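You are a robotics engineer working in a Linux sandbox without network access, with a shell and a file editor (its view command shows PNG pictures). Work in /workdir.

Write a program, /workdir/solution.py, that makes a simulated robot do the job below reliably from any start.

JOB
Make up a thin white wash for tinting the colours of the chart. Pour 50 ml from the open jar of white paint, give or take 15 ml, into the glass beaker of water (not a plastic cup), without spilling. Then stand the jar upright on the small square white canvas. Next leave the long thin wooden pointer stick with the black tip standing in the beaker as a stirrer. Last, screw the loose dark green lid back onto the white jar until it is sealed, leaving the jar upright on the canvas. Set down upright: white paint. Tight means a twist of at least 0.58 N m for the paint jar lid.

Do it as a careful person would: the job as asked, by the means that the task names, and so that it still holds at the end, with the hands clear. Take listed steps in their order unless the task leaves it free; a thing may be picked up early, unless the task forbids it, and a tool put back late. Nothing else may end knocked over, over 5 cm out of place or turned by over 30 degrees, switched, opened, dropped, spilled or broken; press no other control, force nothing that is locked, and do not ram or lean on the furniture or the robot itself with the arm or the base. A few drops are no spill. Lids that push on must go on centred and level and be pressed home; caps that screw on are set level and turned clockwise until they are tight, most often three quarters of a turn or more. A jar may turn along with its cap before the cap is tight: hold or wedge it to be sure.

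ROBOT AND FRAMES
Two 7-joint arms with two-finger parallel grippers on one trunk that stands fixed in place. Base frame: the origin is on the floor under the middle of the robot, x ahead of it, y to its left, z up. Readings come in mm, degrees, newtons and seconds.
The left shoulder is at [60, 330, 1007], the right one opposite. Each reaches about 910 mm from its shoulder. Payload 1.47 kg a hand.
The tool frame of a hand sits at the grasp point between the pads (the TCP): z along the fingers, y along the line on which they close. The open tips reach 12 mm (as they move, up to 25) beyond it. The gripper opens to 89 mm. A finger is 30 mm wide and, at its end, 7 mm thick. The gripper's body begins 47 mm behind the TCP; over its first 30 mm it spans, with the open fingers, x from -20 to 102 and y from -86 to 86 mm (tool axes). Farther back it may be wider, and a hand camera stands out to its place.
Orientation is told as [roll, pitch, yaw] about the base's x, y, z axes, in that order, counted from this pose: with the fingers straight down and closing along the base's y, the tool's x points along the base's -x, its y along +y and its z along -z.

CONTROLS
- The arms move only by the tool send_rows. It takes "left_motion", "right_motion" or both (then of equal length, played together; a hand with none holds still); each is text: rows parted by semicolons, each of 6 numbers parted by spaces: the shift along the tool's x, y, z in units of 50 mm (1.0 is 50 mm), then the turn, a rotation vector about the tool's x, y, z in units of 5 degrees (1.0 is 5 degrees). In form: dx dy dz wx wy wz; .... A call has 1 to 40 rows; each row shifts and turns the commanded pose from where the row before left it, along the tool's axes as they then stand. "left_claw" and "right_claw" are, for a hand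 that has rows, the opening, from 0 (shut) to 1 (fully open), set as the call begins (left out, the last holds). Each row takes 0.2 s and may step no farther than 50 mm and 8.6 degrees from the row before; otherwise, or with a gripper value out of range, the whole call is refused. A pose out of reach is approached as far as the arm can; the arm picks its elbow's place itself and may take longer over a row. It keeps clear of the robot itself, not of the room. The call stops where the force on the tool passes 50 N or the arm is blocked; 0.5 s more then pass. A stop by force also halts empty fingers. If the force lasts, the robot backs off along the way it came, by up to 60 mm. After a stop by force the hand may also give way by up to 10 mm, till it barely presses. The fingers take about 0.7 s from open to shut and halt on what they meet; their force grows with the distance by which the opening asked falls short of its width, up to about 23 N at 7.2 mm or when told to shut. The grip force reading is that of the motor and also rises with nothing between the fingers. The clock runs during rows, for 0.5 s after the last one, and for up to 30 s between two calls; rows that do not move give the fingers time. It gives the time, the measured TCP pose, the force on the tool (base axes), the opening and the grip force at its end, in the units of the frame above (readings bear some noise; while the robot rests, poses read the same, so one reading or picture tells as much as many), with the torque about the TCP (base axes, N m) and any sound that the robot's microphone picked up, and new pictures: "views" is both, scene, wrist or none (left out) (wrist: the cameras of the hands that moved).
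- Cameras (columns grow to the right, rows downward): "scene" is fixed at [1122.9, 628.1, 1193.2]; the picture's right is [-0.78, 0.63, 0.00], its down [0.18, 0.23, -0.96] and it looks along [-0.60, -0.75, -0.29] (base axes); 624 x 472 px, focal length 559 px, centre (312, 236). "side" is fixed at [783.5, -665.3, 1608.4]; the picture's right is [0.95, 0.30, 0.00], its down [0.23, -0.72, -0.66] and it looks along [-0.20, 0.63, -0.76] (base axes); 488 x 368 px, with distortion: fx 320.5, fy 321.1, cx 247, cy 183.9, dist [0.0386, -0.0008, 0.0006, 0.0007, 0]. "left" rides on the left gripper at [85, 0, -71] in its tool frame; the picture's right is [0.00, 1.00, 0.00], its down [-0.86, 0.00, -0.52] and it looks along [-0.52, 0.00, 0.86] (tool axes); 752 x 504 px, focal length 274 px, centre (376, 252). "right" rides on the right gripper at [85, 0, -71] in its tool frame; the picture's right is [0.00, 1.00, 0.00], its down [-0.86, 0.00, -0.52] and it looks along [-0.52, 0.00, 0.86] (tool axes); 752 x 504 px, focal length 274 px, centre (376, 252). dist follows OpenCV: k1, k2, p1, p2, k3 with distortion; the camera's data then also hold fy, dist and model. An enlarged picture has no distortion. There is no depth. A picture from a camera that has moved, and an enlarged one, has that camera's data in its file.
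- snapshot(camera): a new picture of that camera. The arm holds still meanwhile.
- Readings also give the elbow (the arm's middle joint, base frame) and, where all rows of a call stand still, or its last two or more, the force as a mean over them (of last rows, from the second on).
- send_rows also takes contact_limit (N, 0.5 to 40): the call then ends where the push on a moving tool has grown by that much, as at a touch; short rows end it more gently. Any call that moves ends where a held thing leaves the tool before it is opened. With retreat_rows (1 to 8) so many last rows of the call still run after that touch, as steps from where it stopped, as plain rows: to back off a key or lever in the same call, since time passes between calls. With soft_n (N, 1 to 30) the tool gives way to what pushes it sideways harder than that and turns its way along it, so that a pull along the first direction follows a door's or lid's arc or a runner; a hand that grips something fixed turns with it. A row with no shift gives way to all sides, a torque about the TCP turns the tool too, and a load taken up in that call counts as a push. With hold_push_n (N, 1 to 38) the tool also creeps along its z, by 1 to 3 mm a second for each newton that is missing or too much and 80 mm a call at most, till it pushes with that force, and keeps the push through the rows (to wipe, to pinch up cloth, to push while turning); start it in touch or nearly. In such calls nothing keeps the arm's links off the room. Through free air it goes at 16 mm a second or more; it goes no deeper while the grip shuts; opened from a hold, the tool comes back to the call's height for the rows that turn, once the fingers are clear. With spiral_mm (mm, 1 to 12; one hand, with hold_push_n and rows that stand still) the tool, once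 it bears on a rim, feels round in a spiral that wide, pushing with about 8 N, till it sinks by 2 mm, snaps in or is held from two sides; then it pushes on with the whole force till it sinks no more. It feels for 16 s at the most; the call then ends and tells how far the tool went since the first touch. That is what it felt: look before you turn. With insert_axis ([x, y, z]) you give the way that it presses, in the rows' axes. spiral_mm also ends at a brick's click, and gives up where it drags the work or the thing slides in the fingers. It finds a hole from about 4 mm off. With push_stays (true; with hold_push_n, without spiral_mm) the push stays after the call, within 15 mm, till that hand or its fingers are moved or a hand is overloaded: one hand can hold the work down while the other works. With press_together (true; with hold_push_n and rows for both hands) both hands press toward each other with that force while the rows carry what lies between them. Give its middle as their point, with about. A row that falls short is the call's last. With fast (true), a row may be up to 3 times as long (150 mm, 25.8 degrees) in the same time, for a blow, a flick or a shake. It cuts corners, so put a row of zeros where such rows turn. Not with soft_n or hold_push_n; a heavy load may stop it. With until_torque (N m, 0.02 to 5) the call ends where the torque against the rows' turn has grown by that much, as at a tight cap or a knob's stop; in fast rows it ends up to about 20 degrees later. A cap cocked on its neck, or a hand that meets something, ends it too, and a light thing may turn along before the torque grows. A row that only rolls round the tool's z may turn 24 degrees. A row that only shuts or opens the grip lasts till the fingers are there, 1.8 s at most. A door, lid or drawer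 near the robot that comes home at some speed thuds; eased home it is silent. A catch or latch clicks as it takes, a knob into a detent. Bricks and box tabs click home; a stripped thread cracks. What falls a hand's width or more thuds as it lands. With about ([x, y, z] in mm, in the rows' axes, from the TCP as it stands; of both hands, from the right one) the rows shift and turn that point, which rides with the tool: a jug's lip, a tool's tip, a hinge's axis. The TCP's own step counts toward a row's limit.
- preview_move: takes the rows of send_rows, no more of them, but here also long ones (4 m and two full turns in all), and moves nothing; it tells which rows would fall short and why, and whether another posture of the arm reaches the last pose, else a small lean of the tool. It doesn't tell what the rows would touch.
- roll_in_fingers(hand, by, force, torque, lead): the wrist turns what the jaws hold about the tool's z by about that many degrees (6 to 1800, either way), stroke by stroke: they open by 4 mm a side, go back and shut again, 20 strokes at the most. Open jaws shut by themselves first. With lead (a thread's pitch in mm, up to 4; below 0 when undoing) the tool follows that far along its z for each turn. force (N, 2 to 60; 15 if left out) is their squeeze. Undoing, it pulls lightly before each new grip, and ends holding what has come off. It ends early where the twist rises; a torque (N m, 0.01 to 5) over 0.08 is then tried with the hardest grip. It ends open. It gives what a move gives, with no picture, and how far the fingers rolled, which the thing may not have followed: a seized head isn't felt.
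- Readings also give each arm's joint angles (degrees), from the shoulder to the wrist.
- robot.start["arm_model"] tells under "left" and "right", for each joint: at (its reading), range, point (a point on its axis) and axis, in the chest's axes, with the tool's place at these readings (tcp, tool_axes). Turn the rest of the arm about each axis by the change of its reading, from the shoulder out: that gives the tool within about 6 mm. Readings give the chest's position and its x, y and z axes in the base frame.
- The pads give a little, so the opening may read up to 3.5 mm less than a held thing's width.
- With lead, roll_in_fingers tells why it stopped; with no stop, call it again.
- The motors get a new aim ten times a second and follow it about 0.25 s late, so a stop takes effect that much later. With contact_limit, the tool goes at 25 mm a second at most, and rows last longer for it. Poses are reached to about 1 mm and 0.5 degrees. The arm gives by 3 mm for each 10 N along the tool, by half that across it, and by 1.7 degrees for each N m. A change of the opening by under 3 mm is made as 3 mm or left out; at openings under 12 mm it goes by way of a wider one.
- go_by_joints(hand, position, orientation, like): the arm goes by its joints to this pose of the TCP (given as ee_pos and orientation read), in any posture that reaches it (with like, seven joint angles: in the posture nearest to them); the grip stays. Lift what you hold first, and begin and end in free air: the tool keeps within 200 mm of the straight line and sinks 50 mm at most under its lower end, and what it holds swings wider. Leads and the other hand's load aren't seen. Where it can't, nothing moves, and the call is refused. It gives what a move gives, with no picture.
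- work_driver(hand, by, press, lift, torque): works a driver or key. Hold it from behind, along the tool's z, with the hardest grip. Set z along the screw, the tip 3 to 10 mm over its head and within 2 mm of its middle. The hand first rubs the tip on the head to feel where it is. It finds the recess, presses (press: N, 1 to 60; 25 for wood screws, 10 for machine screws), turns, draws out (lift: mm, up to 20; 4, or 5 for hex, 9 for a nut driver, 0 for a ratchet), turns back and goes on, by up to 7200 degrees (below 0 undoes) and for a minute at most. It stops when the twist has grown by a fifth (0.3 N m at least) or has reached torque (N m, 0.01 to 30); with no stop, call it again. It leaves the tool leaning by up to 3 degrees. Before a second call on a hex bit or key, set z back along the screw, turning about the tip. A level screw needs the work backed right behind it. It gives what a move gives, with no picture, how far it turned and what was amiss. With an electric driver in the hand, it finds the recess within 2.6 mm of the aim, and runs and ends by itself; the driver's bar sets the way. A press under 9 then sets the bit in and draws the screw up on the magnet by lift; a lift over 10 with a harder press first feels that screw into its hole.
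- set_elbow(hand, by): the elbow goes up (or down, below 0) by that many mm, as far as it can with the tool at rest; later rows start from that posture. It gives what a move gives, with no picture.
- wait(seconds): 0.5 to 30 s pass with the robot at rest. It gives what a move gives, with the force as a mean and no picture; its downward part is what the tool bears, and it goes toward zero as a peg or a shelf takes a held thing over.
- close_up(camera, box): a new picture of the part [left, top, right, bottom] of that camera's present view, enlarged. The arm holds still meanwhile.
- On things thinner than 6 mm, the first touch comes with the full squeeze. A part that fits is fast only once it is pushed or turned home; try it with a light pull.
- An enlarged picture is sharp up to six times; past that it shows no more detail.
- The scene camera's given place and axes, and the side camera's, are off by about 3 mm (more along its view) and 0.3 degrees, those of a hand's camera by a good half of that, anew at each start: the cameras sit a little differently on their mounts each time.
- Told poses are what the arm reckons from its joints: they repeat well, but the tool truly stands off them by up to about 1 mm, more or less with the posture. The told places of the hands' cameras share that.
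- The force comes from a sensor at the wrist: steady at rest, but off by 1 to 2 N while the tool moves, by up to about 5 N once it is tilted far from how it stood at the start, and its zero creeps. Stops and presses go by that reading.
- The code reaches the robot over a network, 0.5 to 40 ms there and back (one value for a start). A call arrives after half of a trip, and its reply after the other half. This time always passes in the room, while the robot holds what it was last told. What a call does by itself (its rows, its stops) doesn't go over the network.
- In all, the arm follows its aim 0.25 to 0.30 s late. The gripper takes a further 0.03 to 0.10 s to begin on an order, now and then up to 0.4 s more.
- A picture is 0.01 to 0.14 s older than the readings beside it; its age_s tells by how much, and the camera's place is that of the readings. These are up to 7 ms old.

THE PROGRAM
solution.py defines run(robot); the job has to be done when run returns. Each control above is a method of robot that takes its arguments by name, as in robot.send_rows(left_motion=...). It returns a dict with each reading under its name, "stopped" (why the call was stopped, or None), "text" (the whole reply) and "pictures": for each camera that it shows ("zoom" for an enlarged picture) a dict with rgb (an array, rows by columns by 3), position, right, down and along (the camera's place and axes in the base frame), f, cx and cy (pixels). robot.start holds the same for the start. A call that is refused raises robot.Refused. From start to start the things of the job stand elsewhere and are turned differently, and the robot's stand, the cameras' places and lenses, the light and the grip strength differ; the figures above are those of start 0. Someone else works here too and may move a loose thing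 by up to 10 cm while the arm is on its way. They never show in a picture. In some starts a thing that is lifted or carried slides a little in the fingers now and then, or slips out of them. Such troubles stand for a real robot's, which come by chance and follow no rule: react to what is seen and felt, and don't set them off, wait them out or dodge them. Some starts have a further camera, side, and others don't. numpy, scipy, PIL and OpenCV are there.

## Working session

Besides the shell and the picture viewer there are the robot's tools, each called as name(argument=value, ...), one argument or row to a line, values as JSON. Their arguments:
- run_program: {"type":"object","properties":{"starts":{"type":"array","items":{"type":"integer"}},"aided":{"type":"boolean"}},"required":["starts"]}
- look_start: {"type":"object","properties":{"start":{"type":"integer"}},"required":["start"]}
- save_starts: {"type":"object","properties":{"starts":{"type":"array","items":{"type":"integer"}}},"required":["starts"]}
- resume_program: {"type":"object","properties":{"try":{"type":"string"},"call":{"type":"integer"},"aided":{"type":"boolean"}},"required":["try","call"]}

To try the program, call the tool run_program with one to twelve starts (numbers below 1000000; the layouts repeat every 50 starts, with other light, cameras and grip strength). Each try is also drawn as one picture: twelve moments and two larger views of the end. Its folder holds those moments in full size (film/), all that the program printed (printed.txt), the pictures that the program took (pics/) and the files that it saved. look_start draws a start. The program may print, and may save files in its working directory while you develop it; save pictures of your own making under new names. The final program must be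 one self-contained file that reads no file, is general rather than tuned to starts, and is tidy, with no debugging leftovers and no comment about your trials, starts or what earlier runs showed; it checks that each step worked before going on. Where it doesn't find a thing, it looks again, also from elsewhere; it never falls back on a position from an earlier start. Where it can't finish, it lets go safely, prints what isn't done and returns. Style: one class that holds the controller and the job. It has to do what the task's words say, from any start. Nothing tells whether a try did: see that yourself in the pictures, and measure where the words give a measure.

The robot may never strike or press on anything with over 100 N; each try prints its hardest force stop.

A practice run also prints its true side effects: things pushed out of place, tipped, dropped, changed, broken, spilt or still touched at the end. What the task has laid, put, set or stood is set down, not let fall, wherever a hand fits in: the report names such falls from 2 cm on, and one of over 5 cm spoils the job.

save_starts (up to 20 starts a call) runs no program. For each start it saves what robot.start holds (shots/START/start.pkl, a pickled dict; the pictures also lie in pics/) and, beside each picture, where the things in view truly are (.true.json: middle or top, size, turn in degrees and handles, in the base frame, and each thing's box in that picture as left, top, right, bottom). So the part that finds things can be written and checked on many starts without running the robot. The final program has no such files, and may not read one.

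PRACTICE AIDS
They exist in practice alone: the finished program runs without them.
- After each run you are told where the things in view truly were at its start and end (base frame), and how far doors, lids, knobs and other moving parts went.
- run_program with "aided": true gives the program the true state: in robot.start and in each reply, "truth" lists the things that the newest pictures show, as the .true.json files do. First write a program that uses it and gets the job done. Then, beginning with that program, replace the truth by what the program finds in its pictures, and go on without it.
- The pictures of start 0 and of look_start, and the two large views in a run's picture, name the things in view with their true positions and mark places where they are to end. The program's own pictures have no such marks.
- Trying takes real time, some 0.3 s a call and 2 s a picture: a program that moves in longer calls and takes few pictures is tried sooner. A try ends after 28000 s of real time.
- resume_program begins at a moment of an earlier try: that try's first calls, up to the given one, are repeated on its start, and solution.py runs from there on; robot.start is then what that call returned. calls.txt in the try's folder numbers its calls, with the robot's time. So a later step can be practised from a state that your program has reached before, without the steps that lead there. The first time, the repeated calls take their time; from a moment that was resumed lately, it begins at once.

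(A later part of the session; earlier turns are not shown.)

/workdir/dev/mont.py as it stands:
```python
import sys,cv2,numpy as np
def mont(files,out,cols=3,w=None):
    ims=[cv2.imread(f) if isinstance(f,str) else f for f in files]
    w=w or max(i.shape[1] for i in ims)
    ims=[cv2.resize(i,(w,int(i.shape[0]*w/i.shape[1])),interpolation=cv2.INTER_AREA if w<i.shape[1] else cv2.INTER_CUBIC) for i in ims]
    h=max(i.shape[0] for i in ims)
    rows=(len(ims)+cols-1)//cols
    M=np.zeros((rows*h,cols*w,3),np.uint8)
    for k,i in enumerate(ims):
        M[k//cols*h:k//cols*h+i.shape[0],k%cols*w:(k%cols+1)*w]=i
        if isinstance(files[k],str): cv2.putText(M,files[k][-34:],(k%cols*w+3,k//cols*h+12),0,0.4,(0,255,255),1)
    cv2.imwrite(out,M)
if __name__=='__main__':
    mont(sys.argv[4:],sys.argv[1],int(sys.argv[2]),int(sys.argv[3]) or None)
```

```bash
cd /workdir && cat dev/wbase.py dev/wtail.py && cat dev/e4.py
```

```text
import pickle,time
J,BK,CV,ST,LD='white paint jar','brush water pot','mini canvas','pointer stick','paint jar lid'
class W:
    def __init__(s,robot):
        s.robot=robot; s.state={}; s.T={}; s.f=open('log.txt','w'); s.n=0; s.t0=time.time(); s.calls=-1
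        s.note(robot.start)
        st=robot.start
        s.chain={h:arm_chain(st,h) for h in('left','right')}
        s.aim={h:s.pose(h) for h in s.chain}
        s.mount={}
        for h in s.chain:
            p,R=s.pose(h); pic=st['pictures'][h]
            s.mount[h]={**pic,'position':R.T@(pic['position']-p),**{k:R.T@pic[k] for k in('right','down','along')}}
    def log(s,*a): print('%d %.1f'%(s.calls,s.state['t']),*[np.round(x,2).tolist() if isinstance(x,(np.ndarray,float)) else x for x in a],file=s.f,flush=True)
    def note(s,rep):
        s.state.update(rep); s.calls+=1
        for x in rep.get('truth',[]):
            n=x['name']
            if n in(J,BK,CV,ST,LD) and not (n==LD and x['centre'][0]>850):
                if n not in s.T or np.abs(np.subtract(x['centre'],s.T[n]['centre'])).max()>2 and n not in getattr(s,'held',()): s.log('  TRUTH',n,x['centre'],x['yaw'],x['tilt'])
                s.T[n]=x
        ex=[l for l in rep['text'].split('\n') if not l.startswith(('left_','right_','chest','t:','taken','left joints','right joints'))]
        if ex: s.log('  TEXT',[e[:130] for e in ex])
        return rep
    def tr(s,*ns):
        for n in ns: s.log('  tr',n,s.T[n]['centre'],s.T[n]['yaw'],s.T[n]['tilt'])
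    def C(s,n): return np.array(s.T[n]['centre'])
    def pose(s,h): return np.array(s.state[h+'_ee_pos'],float),Rotation.from_euler('xyz',s.state[h+'_orientation'],degrees=True).as_matrix()@FINGERS_DOWN
    def follow(s,h,poses,claw=None,rest=0,**kw):
        p,R=s.aim[h]; rows=[]
        for q,Q in poses:
            rows.append(np.r_[R.T@(q-p)/50,Rotation.from_matrix(R.T@Q).as_rotvec(degrees=True)/5]); p,R=q,Q
        rows+=[np.zeros(6)]*rest
        if claw is not None: kw[h+'_claw']=claw
        for i in range(0,len(rows),40):
            rep=s.note(s.robot.send_rows(**{h+'_motion':';'.join(' '.join('%.5f'%v for v in r) for r in rows[i:i+40])},**kw))
            if rep['stopped']: break
        q,Q=s.pose(h); e=np.linalg.norm(q-p); a=angle_between(Q,R)
        s.aim[h]=(p,R) if not rep['stopped'] and e<4 and a<2 and 'hold_push_n' not in kw else (q,Q)
        s.log('mv',h,q.round(1),'BAD' if (e>4 or a>2) and not rep['stopped'] else '','err',(q-p).round(1),round(a,1),'j',np.round(s.state[h+'_joint angles']).astype(int),'F',s.state[h+'_wrist_force'],s.state[h+'_torque'],'w',s.state[h+'_gripper_width'])
        return rep
    def move(s,h,q=None,Q=None,step=40,tn=7,**kw):
        p,R=s.aim[h]; q=p if q is None else np.array(q,float); Q=R if Q is None else Q
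        w=Rotation.from_matrix(R.T@Q).as_rotvec()
        n=int(np.ceil(max(1,np.linalg.norm(q-p)/step,angle_between(R,Q)/tn)))
        k=np.cumsum([1]*n if n<2 or 'contact_limit' in kw else [.3,.7]+[1]*(n-2)+[.7,.3])/n
        return s.follow(h,[(p+(q-p)*u,R@Rotation.from_rotvec(w*u).as_matrix()) for u in k],**kw)
    def travel(s,h,p,R):
        p=np.array(p,float); q=inverse_kinematics(s.chain[h],p,R)
        kw={} if q is None else dict(like=q.tolist())
        s.note(s.robot.go_by_joints(hand=h,position=p.tolist(),orientation=Rotation.from_matrix(R@FINGERS_DOWN).as_euler('xyz',degrees=True).tolist(),**kw))
        s.aim[h]=(p,R); s.log('travel',h,p,None if q is None else q.round(),s.state[h+'_joint angles'],s.pose(h)[0]-p)
    def grip(s,h,c): s.follow(h,[],claw=c,rest=1); return s.state[h+'_gripper_width']
    def weigh(s,h): return -s.note(s.robot.wait(seconds=0.6))[h+'_mean force'][2]
    def look(s,h,name,c=None,r=0):
        if c is None: pic=s.note(s.robot.snapshot(camera=h))['pictures'][h]
        else:
            p,R=s.pose(h); m=s.mount[h]; l=R.T@(c-p); uv=project(m,l); rr=r*m['f']/((l-m['position'])@m['along'])
            size=m['rgb'].shape[1::-1]
            pic=s.note(s.robot.close_up(camera=h,box=[int(v) for v in np.r_[np.clip(uv-rr,0,size),np.clip(uv+rr,0,size)]]))['pictures']['zoom']
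        cv2.imwrite(name+'.png',pic['rgb'][...,::-1])
        pickle.dump({**{k:v for k,v in pic.items() if k!='rgb'},'T':dict(s.T),'t':s.state['t'],'pose':s.pose(h) if h in s.chain else None},open(name+'.pkl','wb'))
        return pic
    def park(s,h): s.travel(h,[470,250 if h=='left' else -220,1080],facing(0,45))
    def take_jar(s,h,tag):
        R=facing(0,24)
        def g(): return at_height(s.C(J),TABLE+58)-8*X
        s.travel(h,g()-R[:,2]*100+70*Z,R); s.look(h,tag+'a',s.C(J),150)
        s.move(h,g()-R[:,2]*100,R,rest=1); s.look(h,tag+'b',s.C(J),85)
        s.move(h,g()-R[:,2]*90,R)
        s.move(h,g(),R,step=25); s.look(h,tag+'c'); s.tr(J)
        w0=s.weigh(h); s.held=(J,); s.grip(h,0); s.move(h,s.aim[h][0]+25*Z,step=12); w=s.weigh(h)-w0; s.log('WEIGHT',w); s.look(h,tag+'d'); s.tr(J)
        return w
    def jar_pose(s,foot,hd): return foot+58*Z-8*toward(hd),facing(hd,24)
    def put_jar(s,h,foot,hd,tag):
        s.move(h,*s.jar_pose(foot+10*Z,hd),step=20); s.move(h,*s.jar_pose(foot-6*Z,hd),step=2.5,contact_limit=4); s.look(h,tag+'a'); s.tr(J)
        s.grip(h,1); s.held=(); p,R=s.aim[h]; s.move(h,p-100*R[:,2]); s.look(h,tag+'b',foot+63*Z,90); s.move(h,p-100*R[:,2]+70*Z); s.park(h)
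def run(robot):
    w=W(robot)
    try: w.run()
    except Exception as e:
        import traceback; w.log('EXC',traceback.format_exc()); print(repr(e)[:300])
import pickle,time
J,BK,CV,ST,LD='white paint jar','brush water pot','mini canvas','pointer stick','paint jar lid'
class W:
    def __init__(s,robot):
        s.robot=robot; s.state={}; s.T={}; s.f=open('log.txt','w'); s.n=0; s.t0=time.time(); s.calls=-1
        s.note(robot.start)
        st=robot.start
        s.chain={h:arm_chain(st,h) for h in('left','right')}
        s.aim={h:s.pose(h) for h in s.chain}
        s.mount={}
        for h in s.chain:
            p,R=s.pose(h); pic=st['pictures'][h]
            s.mount[h]={**pic,'position':R.T@(pic['position']-p),**{k:R.T@pic[k] for k in('right','down','along')}}
    def log(s,*a): print('%d %.1f'%(s.calls,s.state['t']),*[np.round(x,2).tolist() if isinstance(x,(np.ndarray,float)) else x for x in a],file=s.f,flush=True)
    def note(s,rep):
        s.state.update(rep); s.calls+=1
        for x in rep.get('truth',[]):
            n=x['name']
            if n in(J,BK,CV,ST,LD):
                if n not in s.T or np.abs(np.subtract(x['centre'],s.T[n]['centre'])).max()>2 and n not in getattr(s,'held',()): s.log('  TRUTH',n,x['centre'],x['yaw'],x['tilt'])
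                s.T[n]=x
        ex=[l for l in rep['text'].split('\n') if not l.startswith(('left_','right_','chest','t:','taken','left joints','right joints'))]
        if ex: s.log('  TEXT',[e[:130] for e in ex])
        return rep
    def tr(s,*ns):
        for n in ns: s.log('  tr',n,s.T[n]['centre'],s.T[n]['yaw'],s.T[n]['tilt'])
    def C(s,n): return np.array(s.T[n]['centre'])
    def pose(s,h): return np.array(s.state[h+'_ee_pos'],float),Rotation.from_euler('xyz',s.state[h+'_orientation'],degrees=True).as_matrix()@FINGERS_DOWN
    def follow(s,h,poses,claw=None,rest=0,**kw):
        p,R=s.aim[h]; rows=[]
        for q,Q in poses:
            rows.append(np.r_[R.T@(q-p)/50,Rotation.from_matrix(R.T@Q).as_rotvec(degrees=True)/5]); p,R=q,Q
        rows+=[np.zeros(6)]*rest
        if claw is not None: kw[h+'_claw']=claw
        for i in range(0,len(rows),40):
            rep=s.note(s.robot.send_rows(**{h+'_motion':';'.join(' '.join('%.5f'%v for v in r) for r in rows[i:i+40])},**kw))
            if rep['stopped']: break
        q,Q=s.pose(h); e=np.linalg.norm(q-p); a=angle_between(Q,R)
        s.aim[h]=(p,R) if not rep['stopped'] and e<4 and a<2 and 'hold_push_n' not in kw else (q,Q)
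        s.log('mv',h,q.round(1),'BAD' if (e>4 or a>2) and not rep['stopped'] else '','err',(q-p).round(1),round(a,1),'j',np.round(s.state[h+'_joint angles']).astype(int),'F',s.state[h+'_wrist_force'],s.state[h+'_torque'],'w',s.state[h+'_gripper_width'])
        return rep
    def move(s,h,q=None,Q=None,step=40,tn=7,**kw):
        p,R=s.aim[h]; q=p if q is None else np.array(q,float); Q=R if Q is None else Q
        w=Rotation.from_matrix(R.T@Q).as_rotvec()
        n=int(np.ceil(max(1,np.linalg.norm(q-p)/step,angle_between(R,Q)/tn)))
        k=np.cumsum([1]*n if n<2 or 'contact_limit' in kw else [.3,.7]+[1]*(n-2)+[.7,.3])/n
        return s.follow(h,[(p+(q-p)*u,R@Rotation.from_rotvec(w*u).as_matrix()) for u in k],**kw)
    def travel(s,h,p,R):
        p=np.array(p,float); q=inverse_kinematics(s.chain[h],p,R)
        kw={} if q is None else dict(like=q.tolist())
        s.note(s.robot.go_by_joints(hand=h,position=p.tolist(),orientation=Rotation.from_matrix(R@FINGERS_DOWN).as_euler('xyz',degrees=True).tolist(),**kw))
        s.aim[h]=(p,R); s.log('travel',h,p,None if q is None else q.round(),s.state[h+'_joint angles'],s.pose(h)[0]-p)
    def grip(s,h,c): s.follow(h,[],claw=c,rest=1); return s.state[h+'_gripper_width']
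    def weigh(s,h): return -s.note(s.robot.wait(seconds=0.6))[h+'_mean force'][2]
    def look(s,h,name,c=None,r=0):
        if c is None: pic=s.note(s.robot.snapshot(camera=h))['pictures'][h]
        else:
            p,R=s.pose(h); m=s.mount[h]; l=R.T@(c-p); uv=project(m,l); rr=r*m['f']/((l-m['position'])@m['along'])
            size=m['rgb'].shape[1::-1]
            pic=s.note(s.robot.close_up(camera=h,box=[int(v) for v in np.r_[np.clip(uv-rr,0,size),np.clip(uv+rr,0,size)]]))['pictures']['zoom']
        cv2.imwrite(name+'.png',pic['rgb'][...,::-1])
        pickle.dump({**{k:v for k,v in pic.items() if k!='rgb'},'T':dict(s.T),'t':s.state['t'],'pose':s.pose(h) if h in s.chain else None},open(name+'.pkl','wb'))
        return pic
    def park(s,h): s.travel(h,[470,250 if h=='left' else -220,1080],facing(0,45))
    def take_jar(s,h,tag):
        R=facing(0,24)
        def g(): return at_height(s.C(J),TABLE+58)-8*X
        s.travel(h,g()-R[:,2]*100+70*Z,R); s.look(h,tag+'a',s.C(J),150)
        s.move(h,g()-R[:,2]*100,R,rest=1); s.look(h,tag+'b',s.C(J),85)
        s.move(h,g()-R[:,2]*90,R)
        s.move(h,g(),R,step=25); s.look(h,tag+'c'); s.tr(J)
        w0=s.weigh(h); s.held=(J,); s.grip(h,0); s.move(h,s.aim[h][0]+25*Z,step=12); w=s.weigh(h)-w0; s.log('WEIGHT',w); s.look(h,tag+'d'); s.tr(J)
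        return w
    def jar_pose(s,foot,hd): return foot+58*Z-8*toward(hd),facing(hd,24)
    def put_jar(s,h,foot,hd,tag):
        s.move(h,*s.jar_pose(foot+10*Z,hd),step=20); s.move(h,*s.jar_pose(foot-6*Z,hd),step=2.5,contact_limit=4); s.look(h,tag+'a'); s.tr(J)
        s.grip(h,1); s.held=(); p,R=s.aim[h]; s.move(h,p-100*R[:,2]); s.look(h,tag+'b',foot+63*Z,90); s.move(h,p-100*R[:,2]+70*Z); s.park(h)
    def run(s):
        L,Rr='left','right'; SL,SR=s.chain[L]['points'][0],s.chain[Rr]['points'][0]
        s.park(L); s.park(Rr); s.look(L,'ovL'); s.look(Rr,'ovR')
        s.look(L,'ovLz',np.array([720,220,800.]),200); s.look(Rr,'ovRz',np.array([640,-190,800.]),200)
        w=s.take_jar(L,'j1'); home=at_height(s.C(J),TABLE)
        s.move(L,s.aim[L][0]+100*Z,step=20)
        bk=s.C(BK); hd=heading_of(bk+70*Y-SL)-6
        s.move(L,*s.jar_pose(at_height(bk,TABLE+125)+[-60,90,0],hd),step=25); s.look(L,'carry'); s.tr(J)
        d=at_height(bk-SR,0); D=np.linalg.norm(d); d/=D; q=SR+d*min(800,D-230)
        s.travel(Rr,at_height(q,980),facing(heading_of(d),25)); s.look(Rr,'bk1',bk,160); bk=s.C(BK); s.look(Rr,'bk2',bk+15*Z,70)
        s.move(Rr,at_height(q,835),facing(heading_of(d),20),rest=2)
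        n=toward(hd-80); ax=np.cross(Z,n); lip=n*NECK_RADIUS+(JAR_HEIGHT-58)*Z+8*toward(hd)
        def pp(th):
            Q=turn(ax,th); return at_height(bk,856+np.interp(th,[0,20,30,40,50,60,70,80,90],[145,135,112,92,74,56,36,23,20]))-8*n-Q@lip,Q@facing(hd,24)
        s.move(L,*pp(0),step=20); cur=0
        def tilt(to,rate,rest=0):
            nonlocal cur
            s.follow(L,[pp(t) for t in np.linspace(cur,to,int(np.ceil(abs(to-cur)/rate))+1)[1:]],rest=rest); cur=to
        tilt(79-(w-2.1)*11-13,5); tilt(cur+4,1.5); s.look(L,'tilted'); s.tr(J)
        pic=s.look(Rr,'p00',bk+15*Z,72); rim,sc=fit_rim(pic,at_height(bk,TABLE+BEAKER_HEIGHT)); s.log('rim',rim,sc)
        wt=np.maximum(circle(1)@-d,0)
        def lev(pic,lo,hi):
            dep=np.arange(lo,hi,0.2); sc=ndimage.gaussian_filter1d(level_scores(pic,rim,dep)@wt/wt.sum(),2); return dep[sc.argmax()],sc.max()
        l0,sc=lev(pic,30,50); l=l0; s.log('LEVEL',0,cur,l0,sc); on=None
        for k in range(1,25):
            v=(l-l0)*ML_PER_MM
            if on is None and v>4: on=cur
            if v>45 or on is not None and cur>on+8: break
            tilt(cur+(2 if on is None else np.clip((48-v)/14,0.3,2)),1,rest=1)
            l,sc=lev(s.look(Rr,'p%02d'%k,bk+15*Z,72),l-1.5,l+10); s.log('LEVEL',k,cur,l,sc,(l-l0)*ML_PER_MM)
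        tilt(cur-12,4); l,sc=lev(s.look(Rr,'q0',bk+15*Z,72),l-3,l+10); s.log('LEVEL back',l,sc,(l-l0)*ML_PER_MM)
        tilt(0,6); l,sc=lev(s.look(Rr,'q1',bk+15*Z,72),l0,l0+30); s.log('LEVEL up',l,sc,(l-l0)*ML_PER_MM); s.look(L,'upright'); s.tr(J,BK)
        s.follow(L,[],rest=8); l,sc=lev(s.look(Rr,'q2',bk+15*Z,72),l0,l0+30); s.log('LEVEL final',l,sc,(l-l0)*ML_PER_MM,'real',time.time()-s.t0)
        s.move(Rr,at_height(q-80*d,950)); s.park(Rr); s.look(Rr,'cv0',s.C(CV),150)
        def spot():
            cv=s.C(CV); hd=heading_of(cv-SL); return at_height(cv,776)-toward(hd)*np.clip(apart(cv,SL)-870,0,12),hd
        foot,hd=spot(); h=L
        if apart(foot,SL)>875:
            s.move(L,*s.jar_pose(home+110*Z,0),step=25); s.put_jar(L,home,0,'put0'); h=Rr; s.take_jar(Rr,'j2'); s.move(h,s.aim[h][0]+55*Z,step=20)
        s.move(h,*s.jar_pose(foot+65*Z-90*toward(hd),hd),step=25,tn=4); s.look(h,'cv1'); s.tr(J); foot,hd=spot()
        s.move(h,*s.jar_pose(foot+65*Z,hd),step=25)
        s.put_jar(h,foot,hd,'put1')
        # stick
        s.look(L,'st0',s.C(ST),200)
        def sg(): yaw=s.T[ST]['yaw']; return at_height(s.C(ST)-toward(yaw)*36,TABLE+28),facing(yaw+180,90)
        g,S=sg(); s.travel(L,g+110*Z,S); s.look(L,'st1'); g,S=sg()
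        s.move(L,g+25*Z,S,claw=0.35); s.look(L,'st2'); g,S=sg(); s.move(L,g+12*Z,S); s.move(L,g,S,step=3,contact_limit=5); s.held=(ST,); s.grip(L,0)
        s.move(L,g+60*Z); s.look(L,'st3'); s.tr(ST); up=at_height(g,940); s.move(L,up)
        y0=s.T[ST]['yaw']+180; bk=s.C(BK); hd=heading_of(bk-SL)
        s.follow(L,[(up,facing(y,90)) for y in np.linspace(y0,360+hd,12)[1:]])
        def sp(lean,off,z): Q=facing(hd,lean); return at_height(bk+off*toward(hd),z)-Q@[-170,0,23],Q
        s.move(L,*sp(20,-120,880)); s.look(L,'st4'); s.look(L,'st4z',bk,110); s.tr(ST); bk=s.C(BK)
        s.move(L,*sp(20,0,880)); s.look(L,'st5'); s.tr(ST)
        s.move(L,*sp(26,-22,775),step=15); s.move(L,*sp(27,-24,761),step=2,contact_limit=2.5); s.look(L,'st6'); s.tr(ST,BK)
        s.grip(L,0.4); s.held=(); p,Q=s.aim[L]; s.move(L,p-120*Q[:,2]); s.grip(L,1); s.look(L,'st7'); s.tr(ST,BK); s.park(L); s.look(L,'st8',bk+70*Z,160); s.tr(ST,BK)
        # lid
        s.look(Rr,'ld0',s.C(LD),150)
        Dn=facing(135,90); lg=lambda:at_height(s.C(LD),783)
        top=at_height(s.C(J),902)
        s.travel(Rr,top+55*Z+20*toward(135),Dn); s.look(Rr,'top0'); s.look(Rr,'top1',top,50); s.tr(J)
        s.move(Rr,lg()+175*Z); s.move(Rr,lg()+55*Z,rest=1); s.look(Rr,'ld1',lg(),70); s.move(Rr,lg()+45*Z)
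        s.move(Rr,lg(),step=20); s.held=(LD,); s.grip(Rr,0); s.move(Rr,s.aim[Rr][0]+165*Z); s.look(Rr,'ld2'); s.tr(LD,J)
        top=at_height(s.C(J),902); s.move(Rr,top+45*Z); s.look(Rr,'ld3'); s.tr(LD,J); top=at_height(s.C(J),902); s.move(Rr,top+30*Z)
        s.move(Rr,top-2*Z,step=2.5,contact_limit=5)
        rep=s.note(s.robot.roll_in_fingers(hand=Rr,by=400,force=20,torque=0.07,lead=3)); s.aim[Rr]=s.pose(Rr); s.log('rolled',*s.aim[Rr][:1],s.state['right_orientation'],s.state['right_gripper_width']); s.look(Rr,'ld4'); s.tr(LD,J,CV)
        s.grip(Rr,1); jar=s.C(J); hd=heading_of(jar-SL); p=at_height(jar,904)
        y0=heading_of(s.aim[Rr][1][:,0])
        s.move(Rr,p+5*Z); s.follow(Rr,[(p+5*Z,facing(y,90)) for y in np.linspace(y0,hd+20,14)[1:]]); s.move(Rr,p); s.grip(Rr,0)
        over=max(0,apart(jar,SL)-905); s.held=(J,LD)
        if over: s.move(Rr,p-over*toward(hd),step=5)
        s.look(Rr,'ld5'); s.tr(LD,J,CV); jar=s.C(J); hl=hd+15; H=facing(hl,14); g=at_height(jar,846)-22*toward(hl)
        s.travel(L,g-110*toward(hd)+70*Z,facing(hl,20)); s.move(L,g-80*H[:,2],H); s.look(L,'hold0'); s.move(L,g,step=15); s.grip(L,0); s.look(L,'hold1'); s.look('scene','hold2'); s.tr(LD,J,CV)
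        p,R=s.aim[Rr]
        for k in range(1,13):
            s.move(Rr,p,turn(Z,-4*k)@R,tn=2); s.tr(LD,J)
            if s.state['right_torque'][2]>0.85: break
        s.grip(Rr,1); s.move(Rr,p+45*Z); s.grip(L,1); s.move(L,g-90*H[:,2]); s.look(L,'end'); s.tr(LD,J,CV); s.log('real',time.time()-s.t0)
def run(robot):
    w=W(robot)
    try: w.run()
    except Exception as e:
        import traceback; w.log('EXC',traceback.format_exc()); print(repr(e)[:300])
```

```bash
cd /workdir && cat dev/e5.py && cat dev/lv3.py && cat dev/vis0.py && cat dev/data.py
```

```text
    def run(s):
        L,Rr='left','right'; SL,SR=s.chain[L]['points'][0],s.chain[Rr]['points'][0]
        s.park(L); s.park(Rr); s.look(Rr,'ovR')
        cv=s.C(CV); hd=heading_of(cv-SL); D=apart(cv,SL); drag=np.clip(D-925,0,42) if D>935 else 0
        if drag:
            Q=facing(hd,90); p=at_height(cv,776+23)
            s.travel(Rr,p+110*Z,Q); s.look(Rr,'dg0'); s.move(Rr,p+12*Z,claw=0.45); s.move(Rr,p-8*Z,step=2.5,contact_limit=4)
            s.move(Rr,s.aim[Rr][0]-drag*toward(hd),step=5,hold_push_n=4); s.move(Rr,s.aim[Rr][0]+110*Z); s.grip(Rr,1); s.look(Rr,'dg1'); s.tr(CV)
        cv=s.C(CV); D=apart(cv,SL); foot=at_height(cv,776)-toward(hd)*np.clip(D-922,0,30); hl=hd+9
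        s.take_jar(Rr,'j2'); h=Rr; s.move(h,s.aim[h][0]+55*Z,step=20)
        s.move(h,*s.jar_pose(foot+65*Z-90*toward(hl),hl),step=25,tn=4); s.move(h,*s.jar_pose(foot+65*Z,hl),step=25); s.put_jar(h,foot,hl,'put1')
        s.look(Rr,'ld0',s.C(LD),150)
        Dn=facing(hd+95,90); lg=lambda:at_height(s.C(LD),783)
        s.travel(Rr,lg()+150*Z,Dn); s.move(Rr,lg()+55*Z,rest=1); s.look(Rr,'ld1',lg(),70)
        s.move(Rr,lg(),step=20); s.held=(LD,); s.grip(Rr,0); s.move(Rr,s.aim[Rr][0]+165*Z); s.look(Rr,'ld2'); s.tr(LD,J)
        top=at_height(s.C(J),902); s.move(Rr,top+45*Z); s.look(Rr,'ld3'); s.tr(LD,J); top=at_height(s.C(J),902); s.move(Rr,top+30*Z)
        s.move(Rr,top-2*Z,step=2.5,contact_limit=5); s.follow(Rr,[],rest=3,hold_push_n=8)
        jar=s.C(J); H=facing(hl,-2); g=at_height(jar,838)-max(18,apart(jar,SL)-886)*toward(hl); s.log('short',apart(g,jar))
        s.travel(L,g-75*toward(hl)+50*Z,H); s.move(L,g-60*toward(hl),H); s.look(L,'hold0'); s.move(L,g,step=12); s.grip(L,0); s.look(L,'hold1'); s.look('scene','hold2'); s.tr(LD,J,CV)
        for stroke in range(4):
            p,R=s.aim[Rr]
            rep=s.follow(Rr,[(p,turn(Z,-a)@R) for a in np.arange(6,191,6)],hold_push_n=8,until_torque=0.25); s.log('ori',s.state['right_orientation']); s.look('scene','tw%d'%stroke); s.tr(LD,J)
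            if rep['stopped']: break
            s.grip(Rr,1); p,R=s.aim[Rr]; s.follow(Rr,[(p,turn(Z,a)@R) for a in np.linspace(0,186,10)[1:]]); s.grip(Rr,0)
        p,R=s.aim[Rr]
        for k in range(1,16):
            s.move(Rr,p,turn(Z,-3*k)@R,tn=1.5,rest=2); s.tr(LD,J)
            if s.state['right_torque'][2]>0.9: break
        s.grip(Rr,1); s.move(Rr,p+45*Z); s.grip(L,1); s.move(L,g-60*toward(hl)); s.look(L,'end'); s.look(L,'endz',at_height(jar,880),60); s.tr(LD,J,CV); s.move(L,g-75*toward(hl)+50*Z); s.park(L); s.log('real',time.time()-s.t0)
exec(open('dev/geo.py').read()); exec(open('dev/vis0.py').read())
from data import *
from mont import mont
def logimg(p,b): return cv2.GaussianBlur(np.log(p['rgb'].astype(np.float32)+25),(0,0),b)
dep=np.arange(30,70,0.25)
ims=[]
for d in runs():
    ns=sorted(os.path.basename(f)[:-4] for f in glob.glob(d+'/p[0-9][0-9].pkl'))+['q0','q1','q2']
    ref=load(d,'p00'); rim,_=fit_rim(ref,at_height(C(ref,BK),TABLE+94))
    to=at_height(ref['position']-rim,0); to/=np.linalg.norm(to); c=circle(1)@to
    wf=np.maximum(c,0); wf/=wf.sum(); wb=np.maximum(-c,0); wb/=wb.sum()
    rings=(rim+np.outer(dep-94,Z))[:,None]+circle(WATER_RADIUS)
    S0=sample(logimg(ref,1.5),project(ref,rings)); cols=[[],[],[],[],[]]; out=[]
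    for n in ns:
        p=load(d,n); S=sample(logimg(p,1.5),project(p,rings)); E=level_scores(p,rim,dep)
        D=S-S0; D-=np.median(D[dep>60][:,c<0].reshape(-1,3),0)
        ch=np.clip(np.linalg.norm(D,axis=-1)/0.35,0,1)
        step=lambda a,s:ndimage.gaussian_filter1d(a,s/0.25,axis=0,order=1,mode='nearest')*s/0.25*2.5
        B=-step(ch,1.2)@wb
        K=np.clip(step(S[...,2]-S[...,0],1.0)/0.08,-1,1)@wf
        F=ndimage.gaussian_filter1d(E@wf,2); Bk=ndimage.gaussian_filter1d(E@wb,2)
        tot=F+B+0.3*K
        for col,v in zip(cols,(F,Bk,B,K,tot/1.8)): col.append(v)
        out.append('%.1f'%dep[tot.argmax()])
    print(d[-7:],' '.join(out))
    im=np.hstack([np.pad(np.array(v).T[::-1],((0,0),(0,19-len(ns))),constant_values=0) for v in cols])
    im=cv2.applyColorMap(cv2.resize((np.clip(im,0,1)*255).astype(np.uint8),None,fx=6,fy=2,interpolation=0),cv2.COLORMAP_INFERNO); cv2.putText(im,d[-7:],(3,15),0,.5,(255,255,255)); ims.append(im)
mont(ims,'v/a.png',3)
# ------------------------------------------------------------------ vision

def project(picture, points):
    """Pixel indices (column, row) of points in the base frame."""
    offset = np.asarray(points, float) - picture["position"]
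    depth = np.maximum(offset @ picture["along"], 1e-3)
    x, y = offset @ picture["right"] / depth, offset @ picture["down"] / depth
    if picture.get("dist") is not None:
        k1, k2, p1, p2, k3 = picture["dist"]
        r2 = np.minimum(x * x + y * y, 3.0)
        gain = 1 + r2 * (k1 + r2 * (k2 + r2 * k3))
        x, y = (x * gain + 2 * p1 * x * y + p2 * (r2 + 2 * x * x),
                y * gain + p1 * (r2 + 2 * y * y) + 2 * p2 * x * y)
    return np.stack([picture["cx"] - 0.5 + picture["f"] * x,
                     picture["cy"] - 0.5 + picture.get("fy", picture["f"]) * y], -1)


def sample(image, pixels):
    flat = np.clip(pixels, -9, 9999).astype(np.float32).reshape(-1, pixels.shape[-2], 2)
    values = cv2.remap(image, flat[..., 0], flat[..., 1], cv2.INTER_LINEAR)
    return values.reshape(pixels.shape[:-1] + image.shape[2:])


def edge_field(rgb, blur, floor):
    """Per pixel, the edge normal as (cos 2a, sin 2a), fading out where the edge is faint."""
    image = cv2.GaussianBlur(np.log(rgb.astype(np.float32) + 25), (0, 0), blur)
    gy, gx = np.gradient(image, axis=(0, 1))
    xx, yy, xy = (gx * gx).mean(-1), (gy * gy).mean(-1), (gx * gy).mean(-1)
    return np.dstack([xx - yy, 2 * xy]) / (xx + yy + floor ** 2)[..., None]


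def circle(radius, count=96):
    angles = np.arange(count) * 2 * np.pi / count
    return radius * np.stack([np.cos(angles), np.sin(angles), 0 * angles], -1)


def edge_support(picture, field, outlines):
    """How well edges of the picture run along closed outlines, at each of their points."""
    pixels = project(picture, outlines)
    along = np.roll(pixels, -1, -2) - np.roll(pixels, 1, -2)
    angle = 2 * np.arctan2(along[..., 0], -along[..., 1])
    found = sample(field, pixels)
    strength = np.linalg.norm(found, axis=-1) + 1e-6
    agreement = (found[..., 0] * np.cos(angle) + found[..., 1] * np.sin(angle)) / strength
    return strength * np.maximum(agreement, 0) ** 6


def grid(*spans):
    """All offsets in a box; each span is (half width, step)."""
    ticks = [np.arange(-half, half + 1e-6, step) for half, step in spans]
    return np.stack(np.meshgrid(*ticks, indexing="ij"), -1).reshape(-1, len(spans))


def fit_outline(picture, field, outline, centre, offsets):
    scores = edge_support(picture, field, (centre + offsets)[:, None] + outline).mean(-1)
    return centre + offsets[np.argmax(scores)], float(scores.max())


def fit_rim(picture, rim):
    scale = picture["f"] / ((rim - picture["position"]) @ picture["along"])
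    field = cv2.GaussianBlur(edge_field(picture["rgb"], 1.2, 0.04), (0, 0), 0.8 * scale)
    rim, _ = fit_outline(picture, field, circle(RIM_RADIUS), rim, grid((8, 1.6), (8, 1.6), (6, 1)))
    return fit_outline(picture, field, circle(RIM_RADIUS), rim, grid((2, .5), (2, .5), (1.2, .3)))


def level_scores(picture, rim, depths):
    field = edge_field(picture["rgb"], 1.5, 0.012)
    rings = (rim + np.outer(depths - BEAKER_HEIGHT, Z))[:, None] + circle(WATER_RADIUS)
    return edge_support(picture, field, rings)


import pickle,glob,os,cv2,numpy as np
J,BK,CV,ST,LD='white paint jar','brush water pot','mini canvas','pointer stick','paint jar lid'
def load(d,n):
    if not os.path.exists(f'{d}/{n}.pkl'): return None
    p=pickle.load(open(f'{d}/{n}.pkl','rb')); p['rgb']=cv2.imread(f'{d}/{n}.png')[...,::-1].copy(); return p
def runs(k='005'): return sorted(glob.glob(f'/workdir/runs/{k}_*'),key=lambda s:int(s.split('start')[1]))
def C(p,n): return np.array(p['T'][n]['centre'])
np.set_printoptions(precision=1,suppress=True,linewidth=220)
```

View /workdir/start0/pics/000_side.png

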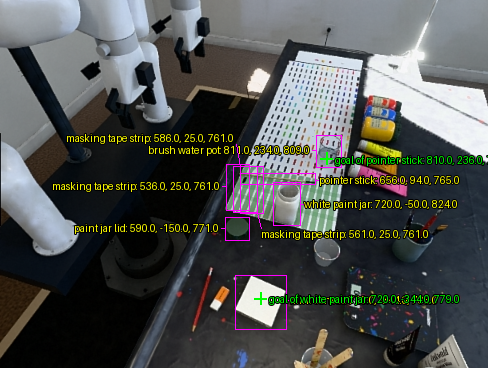

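```bash
cd /workdir && ls runs/005_start0 runs/006_start0 && cat runs/006_start0/printed.txt; cut -c1-230 runs/006_start3/log.txt | head -120
```

```text
runs/005_start0:
bk1.pkl
bk1.png
bk2.pkl
bk2.png
calls.txt
carry.pkl
carry.png
cv0.pkl
cv0.png
cv1.pkl
cv1.png
end.pkl
end.png
film
film.png
hold0.pkl
hold0.png
hold1.pkl
hold1.png
hold2.pkl
hold2.png
j1a.pkl
j1a.png
j1b.pkl
j1b.png
j1c.pkl
j1c.png
j1d.pkl
j1d.png
j2a.pkl
j2a.png
j2b.pkl
j2b.png
j2c.pkl
j2c.png
j2d.pkl
j2d.png
ld0.pkl
ld0.png
ld1.pkl
ld1.png
ld2.pkl
ld2.png
ld3.pkl
ld3.png
ld4.pkl
ld4.png
ld5.pkl
ld5.png
log.txt
ovL.pkl
ovL.png
ovLz.pkl
ovLz.png
ovR.pkl
ovR.png
ovRz.pkl
ovRz.png
p00.pkl
p00.png
p01.pkl
p01.png
p02.pkl
p02.png
p03.pkl
p03.png
p04.pkl
p04.png
p05.pkl
p05.png
p06.pkl
p06.png
p07.pkl
p07.png
p08.pkl
p08.png
p09.pkl
p09.png
p10.pkl
p10.png
p11.pkl
p11.png
p12.pkl
p12.png
p13.pkl
p13.png
p14.pkl
p14.png
pics
printed.txt
put0a.pkl
put0a.png
put0b.pkl
put0b.png
put1a.pkl
put1a.png
put1b.pkl
put1b.png
q0.pkl
q0.png
q1.pkl
q1.png
q2.pkl
q2.png
solution.py
st0.pkl
st0.png
st1.pkl
st1.png
st2.pkl
st2.png
st3.pkl
st3.png
st4.pkl
st4.png
st4z.pkl
st4z.png
st5.pkl
st5.png
st6.pkl
st6.png
st7.pkl
st7.png
st8.pkl
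st8.png
tilted.pkl
tilted.png
top0.pkl
top0.png
top1.pkl
top1.png
upright.pkl
upright.png

runs/006_start0:
calls.txt
dg0.pkl
dg0.png
dg1.pkl
dg1.png
end.pkl
end.png
endz.pkl
endz.png
film
film.png
hold0.pkl
hold0.png
hold1.pkl
hold1.png
hold2.pkl
hold2.png
j2a.pkl
j2a.png
j2b.pkl
j2b.png
j2c.pkl
j2c.png
j2d.pkl
j2d.png
ld0.pkl
ld0.png
ld1.pkl
ld1.png
ld2.pkl
ld2.png
ld3.pkl
ld3.png
log.txt
ovR.pkl
ovR.png
pics
printed.txt
put1a.pkl
put1a.png
put1b.pkl
put1b.png
solution.py
tw0.pkl
tw0.png
tw1.pkl
tw1.png
0 0.0   TRUTH white paint jar [620.0, -50.0, 824.0] -90.0 0
0 0.0   TRUTH brush water pot [678.0, 354.0, 809.0] 62.0 0
0 0.0   TRUTH mini canvas [573.0, -256.0, 768.0] 82.0 0
0 0.0   TRUTH pointer stick [556.0, 95.0, 765.0] 8.0 0
0 0.0   TRUTH paint jar lid [490.0, -150.0, 771.0] -90.0 0
1 4.0 travel left [470.0, 250.0, 1080.0] [13.0, -41.0, 0.0, 153.0, -22.0, 26.0, 29.0] [13.1, -41.2, -0.1, 152.9, -22.4, 25.6, 29.7] [0.0, -0.3, 0.2]
2 8.3 travel right [470.0, -220.0, 1080.0] [18.0, -39.0, 0.0, 151.0, -28.0, 27.0, 38.0] [16.7, -39.1, 1.3, 150.9, -26.8, 27.2, 37.5] [-0.4, -0.3, -0.2]
4 11.0 travel right [520.65, -50.0, 929.17] [56.0, 24.0, 0.0, 133.0, 68.0, -55.0, -23.0] [55.8, 24.4, 0.4, 133.4, 66.8, -55.5, -22.3] [-0.15, -0.1, -0.37]
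5 11.0   TEXT ['1.51 times; it has an f, cx and cy of its own']
6 12.7 mv right [520.5, -49.9, 858.9]  err [-0.1, 0.1, -0.3] 0.2 j [55, 36, 0, 133, 60, -60, -10] F [0.2, 0.1, 0.1] [0.0, 0.02, 0.03] w 88.8
7 12.7   TEXT ['2.05 times; it has an f, cx and cy of its own']
8 13.5 mv right [530.0, -50.6, 854.5]  err [0.2, -0.6, -0.6] 0.2 j [54, 38, 0, 131, 58, -60, -10] F [0.1, 0.0, -0.2] [-0.01, -0.02, 0.04] w 88.8
9 15.3 mv right [612.6, -50.2, 818.3]  err [0.6, -0.2, -0.2] 0.1 j [49, 49, -4, 117, 51, -54, -10] F [0.2, 0.1, -0.1] [-0.01, -0.01, 0.03] w 88.8
10 15.3   tr white paint jar [620.0, -50.0, 824.0] -90.0 0
12 18.1 mv right [612.3, -50.1, 818.7]  err [0.3, -0.1, 0.2] 0.1 j [49, 49, -4, 117, 51, -54, -10] F [0.3, 0.1, -0.2] [0.0, -0.04, 0.05] w 73.6
13 19.6 mv right [612.5, -50.3, 842.7]  err [0.5, -0.3, -0.8] 0.1 j [49, 45, -5, 118, 53, -52, -13] F [0.0, 0.1, -2.5] [-0.01, 0.01, 0.03] w 73.6
14 20.8 WEIGHT 2.5
15 20.8   tr white paint jar [620.0, -50.0, 849.0] -89.0 0
16 22.5 mv right [612.0, -49.9, 898.3]  err [0.0, 0.1, -0.2] 0.1 j [51, 36, -6, 120, 58, -48, -21] F [0.3, 0.1, -2.6] [-0.01, -0.01, 0.03] w 73.6
17 25.4 mv right [497.8, -193.8, 898.5]  err [0.1, -0.5, -0.5] 0.1 j [54, 35, -3, 122, 102, -67, -26] F [0.1, -0.1, -2.6] [0.0, 0.01, 0.03] w 73.6
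18 27.2 mv right [567.1, -251.5, 898.4]  err [0.2, -0.6, -0.6] 0.1 j [46, 36, -8, 119, 93, -59, -28] F [0.3, 0.0, -2.6] [-0.01, 0.02, 0.01] w 73.6
19 28.8 mv right [566.8, -251.0, 843.3]  err [-0.1, -0.1, -0.7] 0.1 j [46, 44, -8, 118, 90, -59, -19] F [0.3, 0.1, -2.6] [-0.02, 0.01, 0.01] w 73.6
20 30.9   TEXT ["stopped in row 7 (right hand): the force on the tool changed by as much as was asked; the commanded pose now lies on the row's lin"]
20 30.9 mv right [566.9, -250.7, 833.2]  err [0.0, 0.2, 5.2] 0.0 j [46, 46, -8, 118, 90, -59, -18] F [-0.3, 0.2, -1.1] [-0.04, 0.03, 0.01] w 73.6
21 30.9   tr white paint jar [573.0, -256.0, 839.0] -129.0 0
22 31.9 mv right [566.9, -250.7, 833.3]  err [0.0, 0.0, 0.1] 0.0 j [46, 46, -8, 118, 90, -59, -18] F [0.2, 0.0, -0.3] [-0.03, 0.0, 0.01] w 88.8
23 33.5 mv right [497.5, -192.4, 874.0]  err [0.8, -0.2, 0.1] 0.1 j [53, 38, -2, 121, 100, -67, -22] F [0.2, 0.1, -0.3] [-0.04, -0.02, 0.0] w 88.8
24 33.5   TEXT ['1.93 times; it has an f, cx and cy of its own']
25 35.0 mv right [497.1, -192.7, 944.5]  err [0.4, -0.5, 0.6] 0.1 j [52, 28, -1, 121, 104, -69, -34] F [0.3, 0.0, -0.2] [-0.03, 0.0, 0.0] w 88.8
26 38.3 travel right [470.0, -220.0, 1080.0] [18.0, -39.0, 0.0, 151.0, -28.0, 27.0, 38.0] [16.9, -39.1, 0.9, 151.1, -27.4, 26.8, 37.7] [-0.2, -0.3, -0.4]
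27 38.3   TEXT ['2.51 times; it has an f, cx and cy of its own']
28 40.4 travel right [490.0, -150.0, 933.0] [23.0, 1.0, 0.0, 121.0, -0.0, 57.0, -23.0] [22.7, 1.5, -0.1, 121.0, 0.2, 57.7, -23.9] [-0.1, 0.1, -0.2]
29 42.2 mv right [490.0, -150.3, 838.0]  err [0.0, -0.3, 0.0] 0.2 j [22, 10, 0, 128, 0, 42, -24] F [0.2, 0.1, -0.3] [0.0, 0.02, -0.01] w 88.8
30 42.2   TEXT ['1.98 times; it has an f, cx and cy of its own']
31 43.9 mv right [490.2, -150.1, 783.1]  err [0.2, -0.1, 0.1] 0.2 j [22, 17, 0, 129, 0, 34, -24] F [0.2, 0.1, 0.0] [-0.01, 0.02, 0.0] w 88.8
32 45.4 mv right [490.1, -150.1, 783.1]  err [0.1, -0.1, 0.1] 0.2 j [22, 17, 0, 129, 0, 34, -24] F [0.3, 0.0, 0.1] [0.01, 0.05, 0.0] w 68.7
33 47.4 mv right [489.9, -149.8, 948.2]  err [-0.1, 0.2, 0.2] 0.2 j [22, 0, 1, 120, 0, 60, -24] F [0.4, 0.1, -0.3] [-0.01, 0.05, 0.0] w 68.7
34 47.4   tr paint jar lid [489.0, -150.0, 936.0] -90.0 0
34 47.4   tr white paint jar [573.0, -255.0, 839.0] -129.0 0
35 49.2 mv right [573.2, -255.1, 947.0]  err [0.2, -0.1, 0.0] 0.2 j [13, 10, -5, 108, 1, 62, -39] F [0.3, 0.1, 0.0] [0.0, 0.03, 0.0] w 68.7
36 49.2   tr paint jar lid [573.0, -255.0, 935.0] -90.0 0
36 49.2   tr white paint jar [573.0, -255.0, 839.0] -129.0 0
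37 50.1 mv right [572.9, -254.6, 932.1]  err [-0.1, 0.4, 0.1] 0.3 j [13, 11, -5, 109, 1, 60, -39] F [0.2, 0.0, -0.1] [0.01, 0.02, 0.0] w 68.7
38 52.8   TEXT ["stopped in row 11 (right hand): the force on the tool changed by as much as was asked; the commanded pose now lies on the row's li"]
38 52.8 mv right [572.8, -255.2, 909.7]  err [-0.2, -0.2, 9.7] 0.2 j [13, 12, -5, 111, 1, 56, -39] F [0.6, -0.1, 0.4] [0.04, 0.08, 0.0] w 68.7
39 54.0 mv right [573.5, -255.5, 909.0]  err [0.7, -0.3, -0.7] 0.2 j [13, 13, -5, 111, 1, 56, -39] F [-1.6, -1.3, 9.5] [0.08, 0.31, 0.03] w 68.7
39 54.0 short 18.0
40 57.6 travel left [501.56, -195.45, 888.0] [54.0, 34.0, 0.0, 117.0, -164.0, 65.0, 172.0] [51.9, 34.6, 2.6, 117.1, -164.3, 64.8, 171.1] [-0.36, -0.15, -0.6]
41 59.0 mv left [512.1, -205.6, 837.8]  err [-1.0, -0.5, -0.2] 0.1 j [51, 44, 3, 111, -165, 68, 172] F [0.3, 0.0, -0.4] [-0.05, -0.03, 0.06] w 88.8
43 61.0 mv left [559.2, -243.0, 838.0]  err [0.0, 0.5, 0.0] 0.2 j [50, 51, 3, 96, -166, 60, 170] F [0.3, 0.4, -0.2] [-0.03, 0.0, 0.01] w 88.8
44 62.6 mv left [559.1, -242.7, 837.6]  err [-0.1, 0.8, -0.4] 0.4 j [50, 51, 3, 96, -166, 60, 170] F [2.6, 1.2, -0.5] [-0.23, -0.04, 0.08] w 73.2
46 62.6   tr paint jar lid [573.0, -254.0, 896.0] -90.0 0
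46 62.6   tr white paint jar [573.0, -254.0, 838.0] -130.0 0
46 62.6   tr mini canvas [573.0, -256.0, 767.0] 82.0 0
47 69.5 mv right [573.5, -255.5, 906.0]  err [0.0, 0.0, -3.0] 0.2 j [29, 14, -22, 111, 6, 56, 144] F [-2.8, -1.2, 8.2] [-0.08, 0.13, 0.06] w 68.7
47 69.5 ori [-0.3, 0.1, 40.3]
48 69.5   tr paint jar lid [573.0, -255.0, 894.0] 84.0 0
48 69.5   tr white paint jar [573.0, -255.0, 838.0] -130.0 0
49 71.6 mv right [573.2, -256.1, 907.4]  err [-0.3, -0.6, 1.4] 0.1 j [29, 14, -22, 111, 6, 56, 144] F [0.3, -0.1, 0.0] [0.01, 0.05, 0.0] w 88.8
50 74.1 mv right [572.7, -254.6, 902.1] BAD err [-0.8, 0.9, -3.9] 0.1 j [10, 13, -2, 112, 1, 55, -39] F [0.4, 0.0, 0.0] [-0.01, 0.06, 0.01] w 88.8
51 75.6 mv right [573.4, -255.4, 902.7]  err [0.7, -0.8, 0.6] 0.2 j [10, 13, -2, 112, 1, 55, -39] F [4.1, -1.1, 0.1] [-0.04, 0.0, 0.0] w 68.7
52 78.6   TEXT ['stopped in row 13 (right hand): the torque grew by the amount asked; the commanded pose is now the measured one']
52 78.6 mv right [573.9, -255.5, 902.1]  err [1.2, -0.9, 0.0] 121.9 j [16, 13, -8, 112, 2, 54, 24] F [1.3, 0.4, 2.1] [0.02, -0.04, -0.39] w 68.7
52 78.6 ori [-0.3, 0.4, 162.3]
53 78.6   tr paint jar lid [573.0, -255.0, 894.0] 20.0 0
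53 78.6   tr white paint jar [573.0, -255.0, 838.0] -130.0 0
54 80.6 mv right [573.5, -255.7, 901.6]  err [-0.4, -0.2, -0.5] 1.5 j [16, 13, -8, 112, 2, 54, 26] F [0.9, -1.0, 2.8] [0.07, 0.05, 0.37] w 68.7
54 80.6   tr paint jar lid [572.0, -255.0, 893.0] 19.0 0
54 80.6   tr white paint jar [572.0, -255.0, 838.0] -131.0 0
55 82.4 mv right [573.4, -255.7, 901.5]  err [-0.5, -0.2, -0.6] 1.7 j [16, 13, -8, 112, 2, 54, 29] F [0.5, -1.0, 2.8] [0.03, 0.06, 0.56] w 68.7
55 82.4   tr paint jar lid [572.0, -255.0, 893.0] 16.0 0
55 82.4   tr white paint jar [572.0, -255.0, 838.0] -131.0 0
56 84.4 mv right [573.2, -255.8, 901.7]  err [-0.7, -0.3, -0.4] 1.8 j [16, 13, -8, 112, 2, 54, 32] F [0.5, -0.8, 0.2] [-0.05, -0.12, 0.68] w 68.7
56 84.4   tr paint jar lid [572.0, -255.0, 894.0] 13.0 0
56 84.4   tr white paint jar [572.0, -255.0, 838.0] -131.0 0
57 86.4 mv right [573.4, -255.8, 901.7] BAD err [-0.5, -0.3, -0.4] 2.0 j [16, 13, -9, 112, 2, 54, 34] F [-0.5, -1.2, 0.5] [-0.01, -0.15, 0.78] w 68.7
57 86.4   tr paint jar lid [572.0, -255.0, 894.0] 10.0 0
57 86.4   tr white paint jar [572.0, -255.0, 838.0] -132.0 0
58 88.6 mv right [573.9, -255.6, 901.5]  err [0.0, -0.1, -0.6] 0.3 j [17, 13, -9, 112, 2, 55, 39] F [-1.4, -2.0, 0.2] [0.0, -0.02, 0.9] w 68.7
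58 88.6   tr paint jar lid [573.0, -255.0, 893.0] 5.0 0
58 88.6   tr white paint jar [573.0, -255.0, 838.0] -132.0 0
59 90.6 mv right [574.1, -256.2, 901.7]  err [0.2, -0.7, -0.4] 0.3 j [17, 13, -10, 112, 2, 54, 42] F [-1.1, -2.7, 0.2] [0.01, 0.03, 0.98] w 68.7
59 90.6   tr paint jar lid [573.0, -255.0, 893.0] 2.0 0
59 90.6   tr white paint jar [573.0, -255.0, 838.0] -133.0 0
60 91.8 mv right [574.1, -255.7, 901.8]  err [0.2, -0.2, -0.3] 1.5 j [17, 13, -10, 112, 2, 54, 44] F [0.2, 0.0, -0.2] [0.02, 0.03, 0.0] w 88.8
61 93.2 mv right [573.5, -255.7, 947.0]  err [-0.4, -0.2, -0.1] 1.4 j [17, 10, -10, 108, 2, 61, 44] F [0.4, 0.1, -0.2] [0.0, 0.07, 0.0] w 88.8
62 94.1 mv left [558.3, -243.0, 836.8]  err [-0.9, 0.5, -1.2] 0.3 j [50, 51, 3, 96, -167, 61, 171] F [0.2, 0.1, -0.5] [-0.06, -0.03, 0.05] w 88.8
63 95.5 mv left [512.4, -204.0, 838.0]  err [-0.7, 1.1, 0.0] 0.4 j [50, 44, 4, 112, -166, 69, 172] F [0.6, -0.1, -0.4] [-0.05, -0.03, 0.04] w 88.8
65 95.5   TEXT ['2.34 times; it has an f, cx and cy of its own']
65 95.5   tr paint jar lid [573.0, -255.0, 894.0] 4.0 0
65 95.5   tr white paint jar [573.0, -255.0, 839.0] -132.0 0
65 95.5   tr mini canvas [573.0, -256.0, 768.0] 82.0 0
66 97.1 mv left [501.1, -194.6, 887.1]  err [-0.5, 0.9, -0.9] 0.3 j [50, 35, 5, 118, -166, 66, 170] F [0.0, 0.2, -0.2] [-0.03, 0.0, 0.07] w 88.8
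67 100.6 travel left [470.0, 250.0, 1080.0] [13.0, -41.0, 0.0, 153.0, -22.0, 26.0, 29.0] [13.6, -41.4, -0.7, 153.0, -21.9, 25.8, 29.0] [-0.3, 0.4, -0.2]
67 100.6 real 253.37
```

```bash
cd /workdir && cat dev/mont.py && python3 dev/mont.py v/a.png 4 480 runs/005_start0/st8.png runs/005_start3/st8.png runs/005_start7/st8.png runs/005_start16/st8.png runs/005_start0/st7.png runs/005_start3/st4.png runs/005_start3/st3.png runs/005_start3/st5.png runs/006_start3/ld1.png runs/006_start3/ld2.png runs/006_start3/ld3.png runs/006_start3/endz.png runs/006_start3/put1b.png runs/005_start3/cv1.png runs/005_start3/top0.png runs/005_start3/carry.png
```

```text
import sys,cv2,numpy as np
def mont(files,out,cols=3,w=None):
    ims=[cv2.imread(f) if isinstance(f,str) else f for f in files]
    w=w or max(i.shape[1] for i in ims)
    ims=[cv2.resize(i,(w,int(i.shape[0]*w/i.shape[1])),interpolation=cv2.INTER_AREA if w<i.shape[1] else cv2.INTER_CUBIC) for i in ims]
    h=max(i.shape[0] for i in ims)
    rows=(len(ims)+cols-1)//cols
    M=np.zeros((rows*h,cols*w,3),np.uint8)
    for k,i in enumerate(ims):
        M[k//cols*h:k//cols*h+i.shape[0],k%cols*w:(k%cols+1)*w]=i
        if isinstance(files[k],str): cv2.putText(M,files[k][-34:],(k%cols*w+3,k//cols*h+12),0,0.4,(0,255,255),1)
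    cv2.imwrite(out,M)
if __name__=='__main__':
    mont(sys.argv[4:],sys.argv[1],int(sys.argv[2]),int(sys.argv[3]) or None)
```

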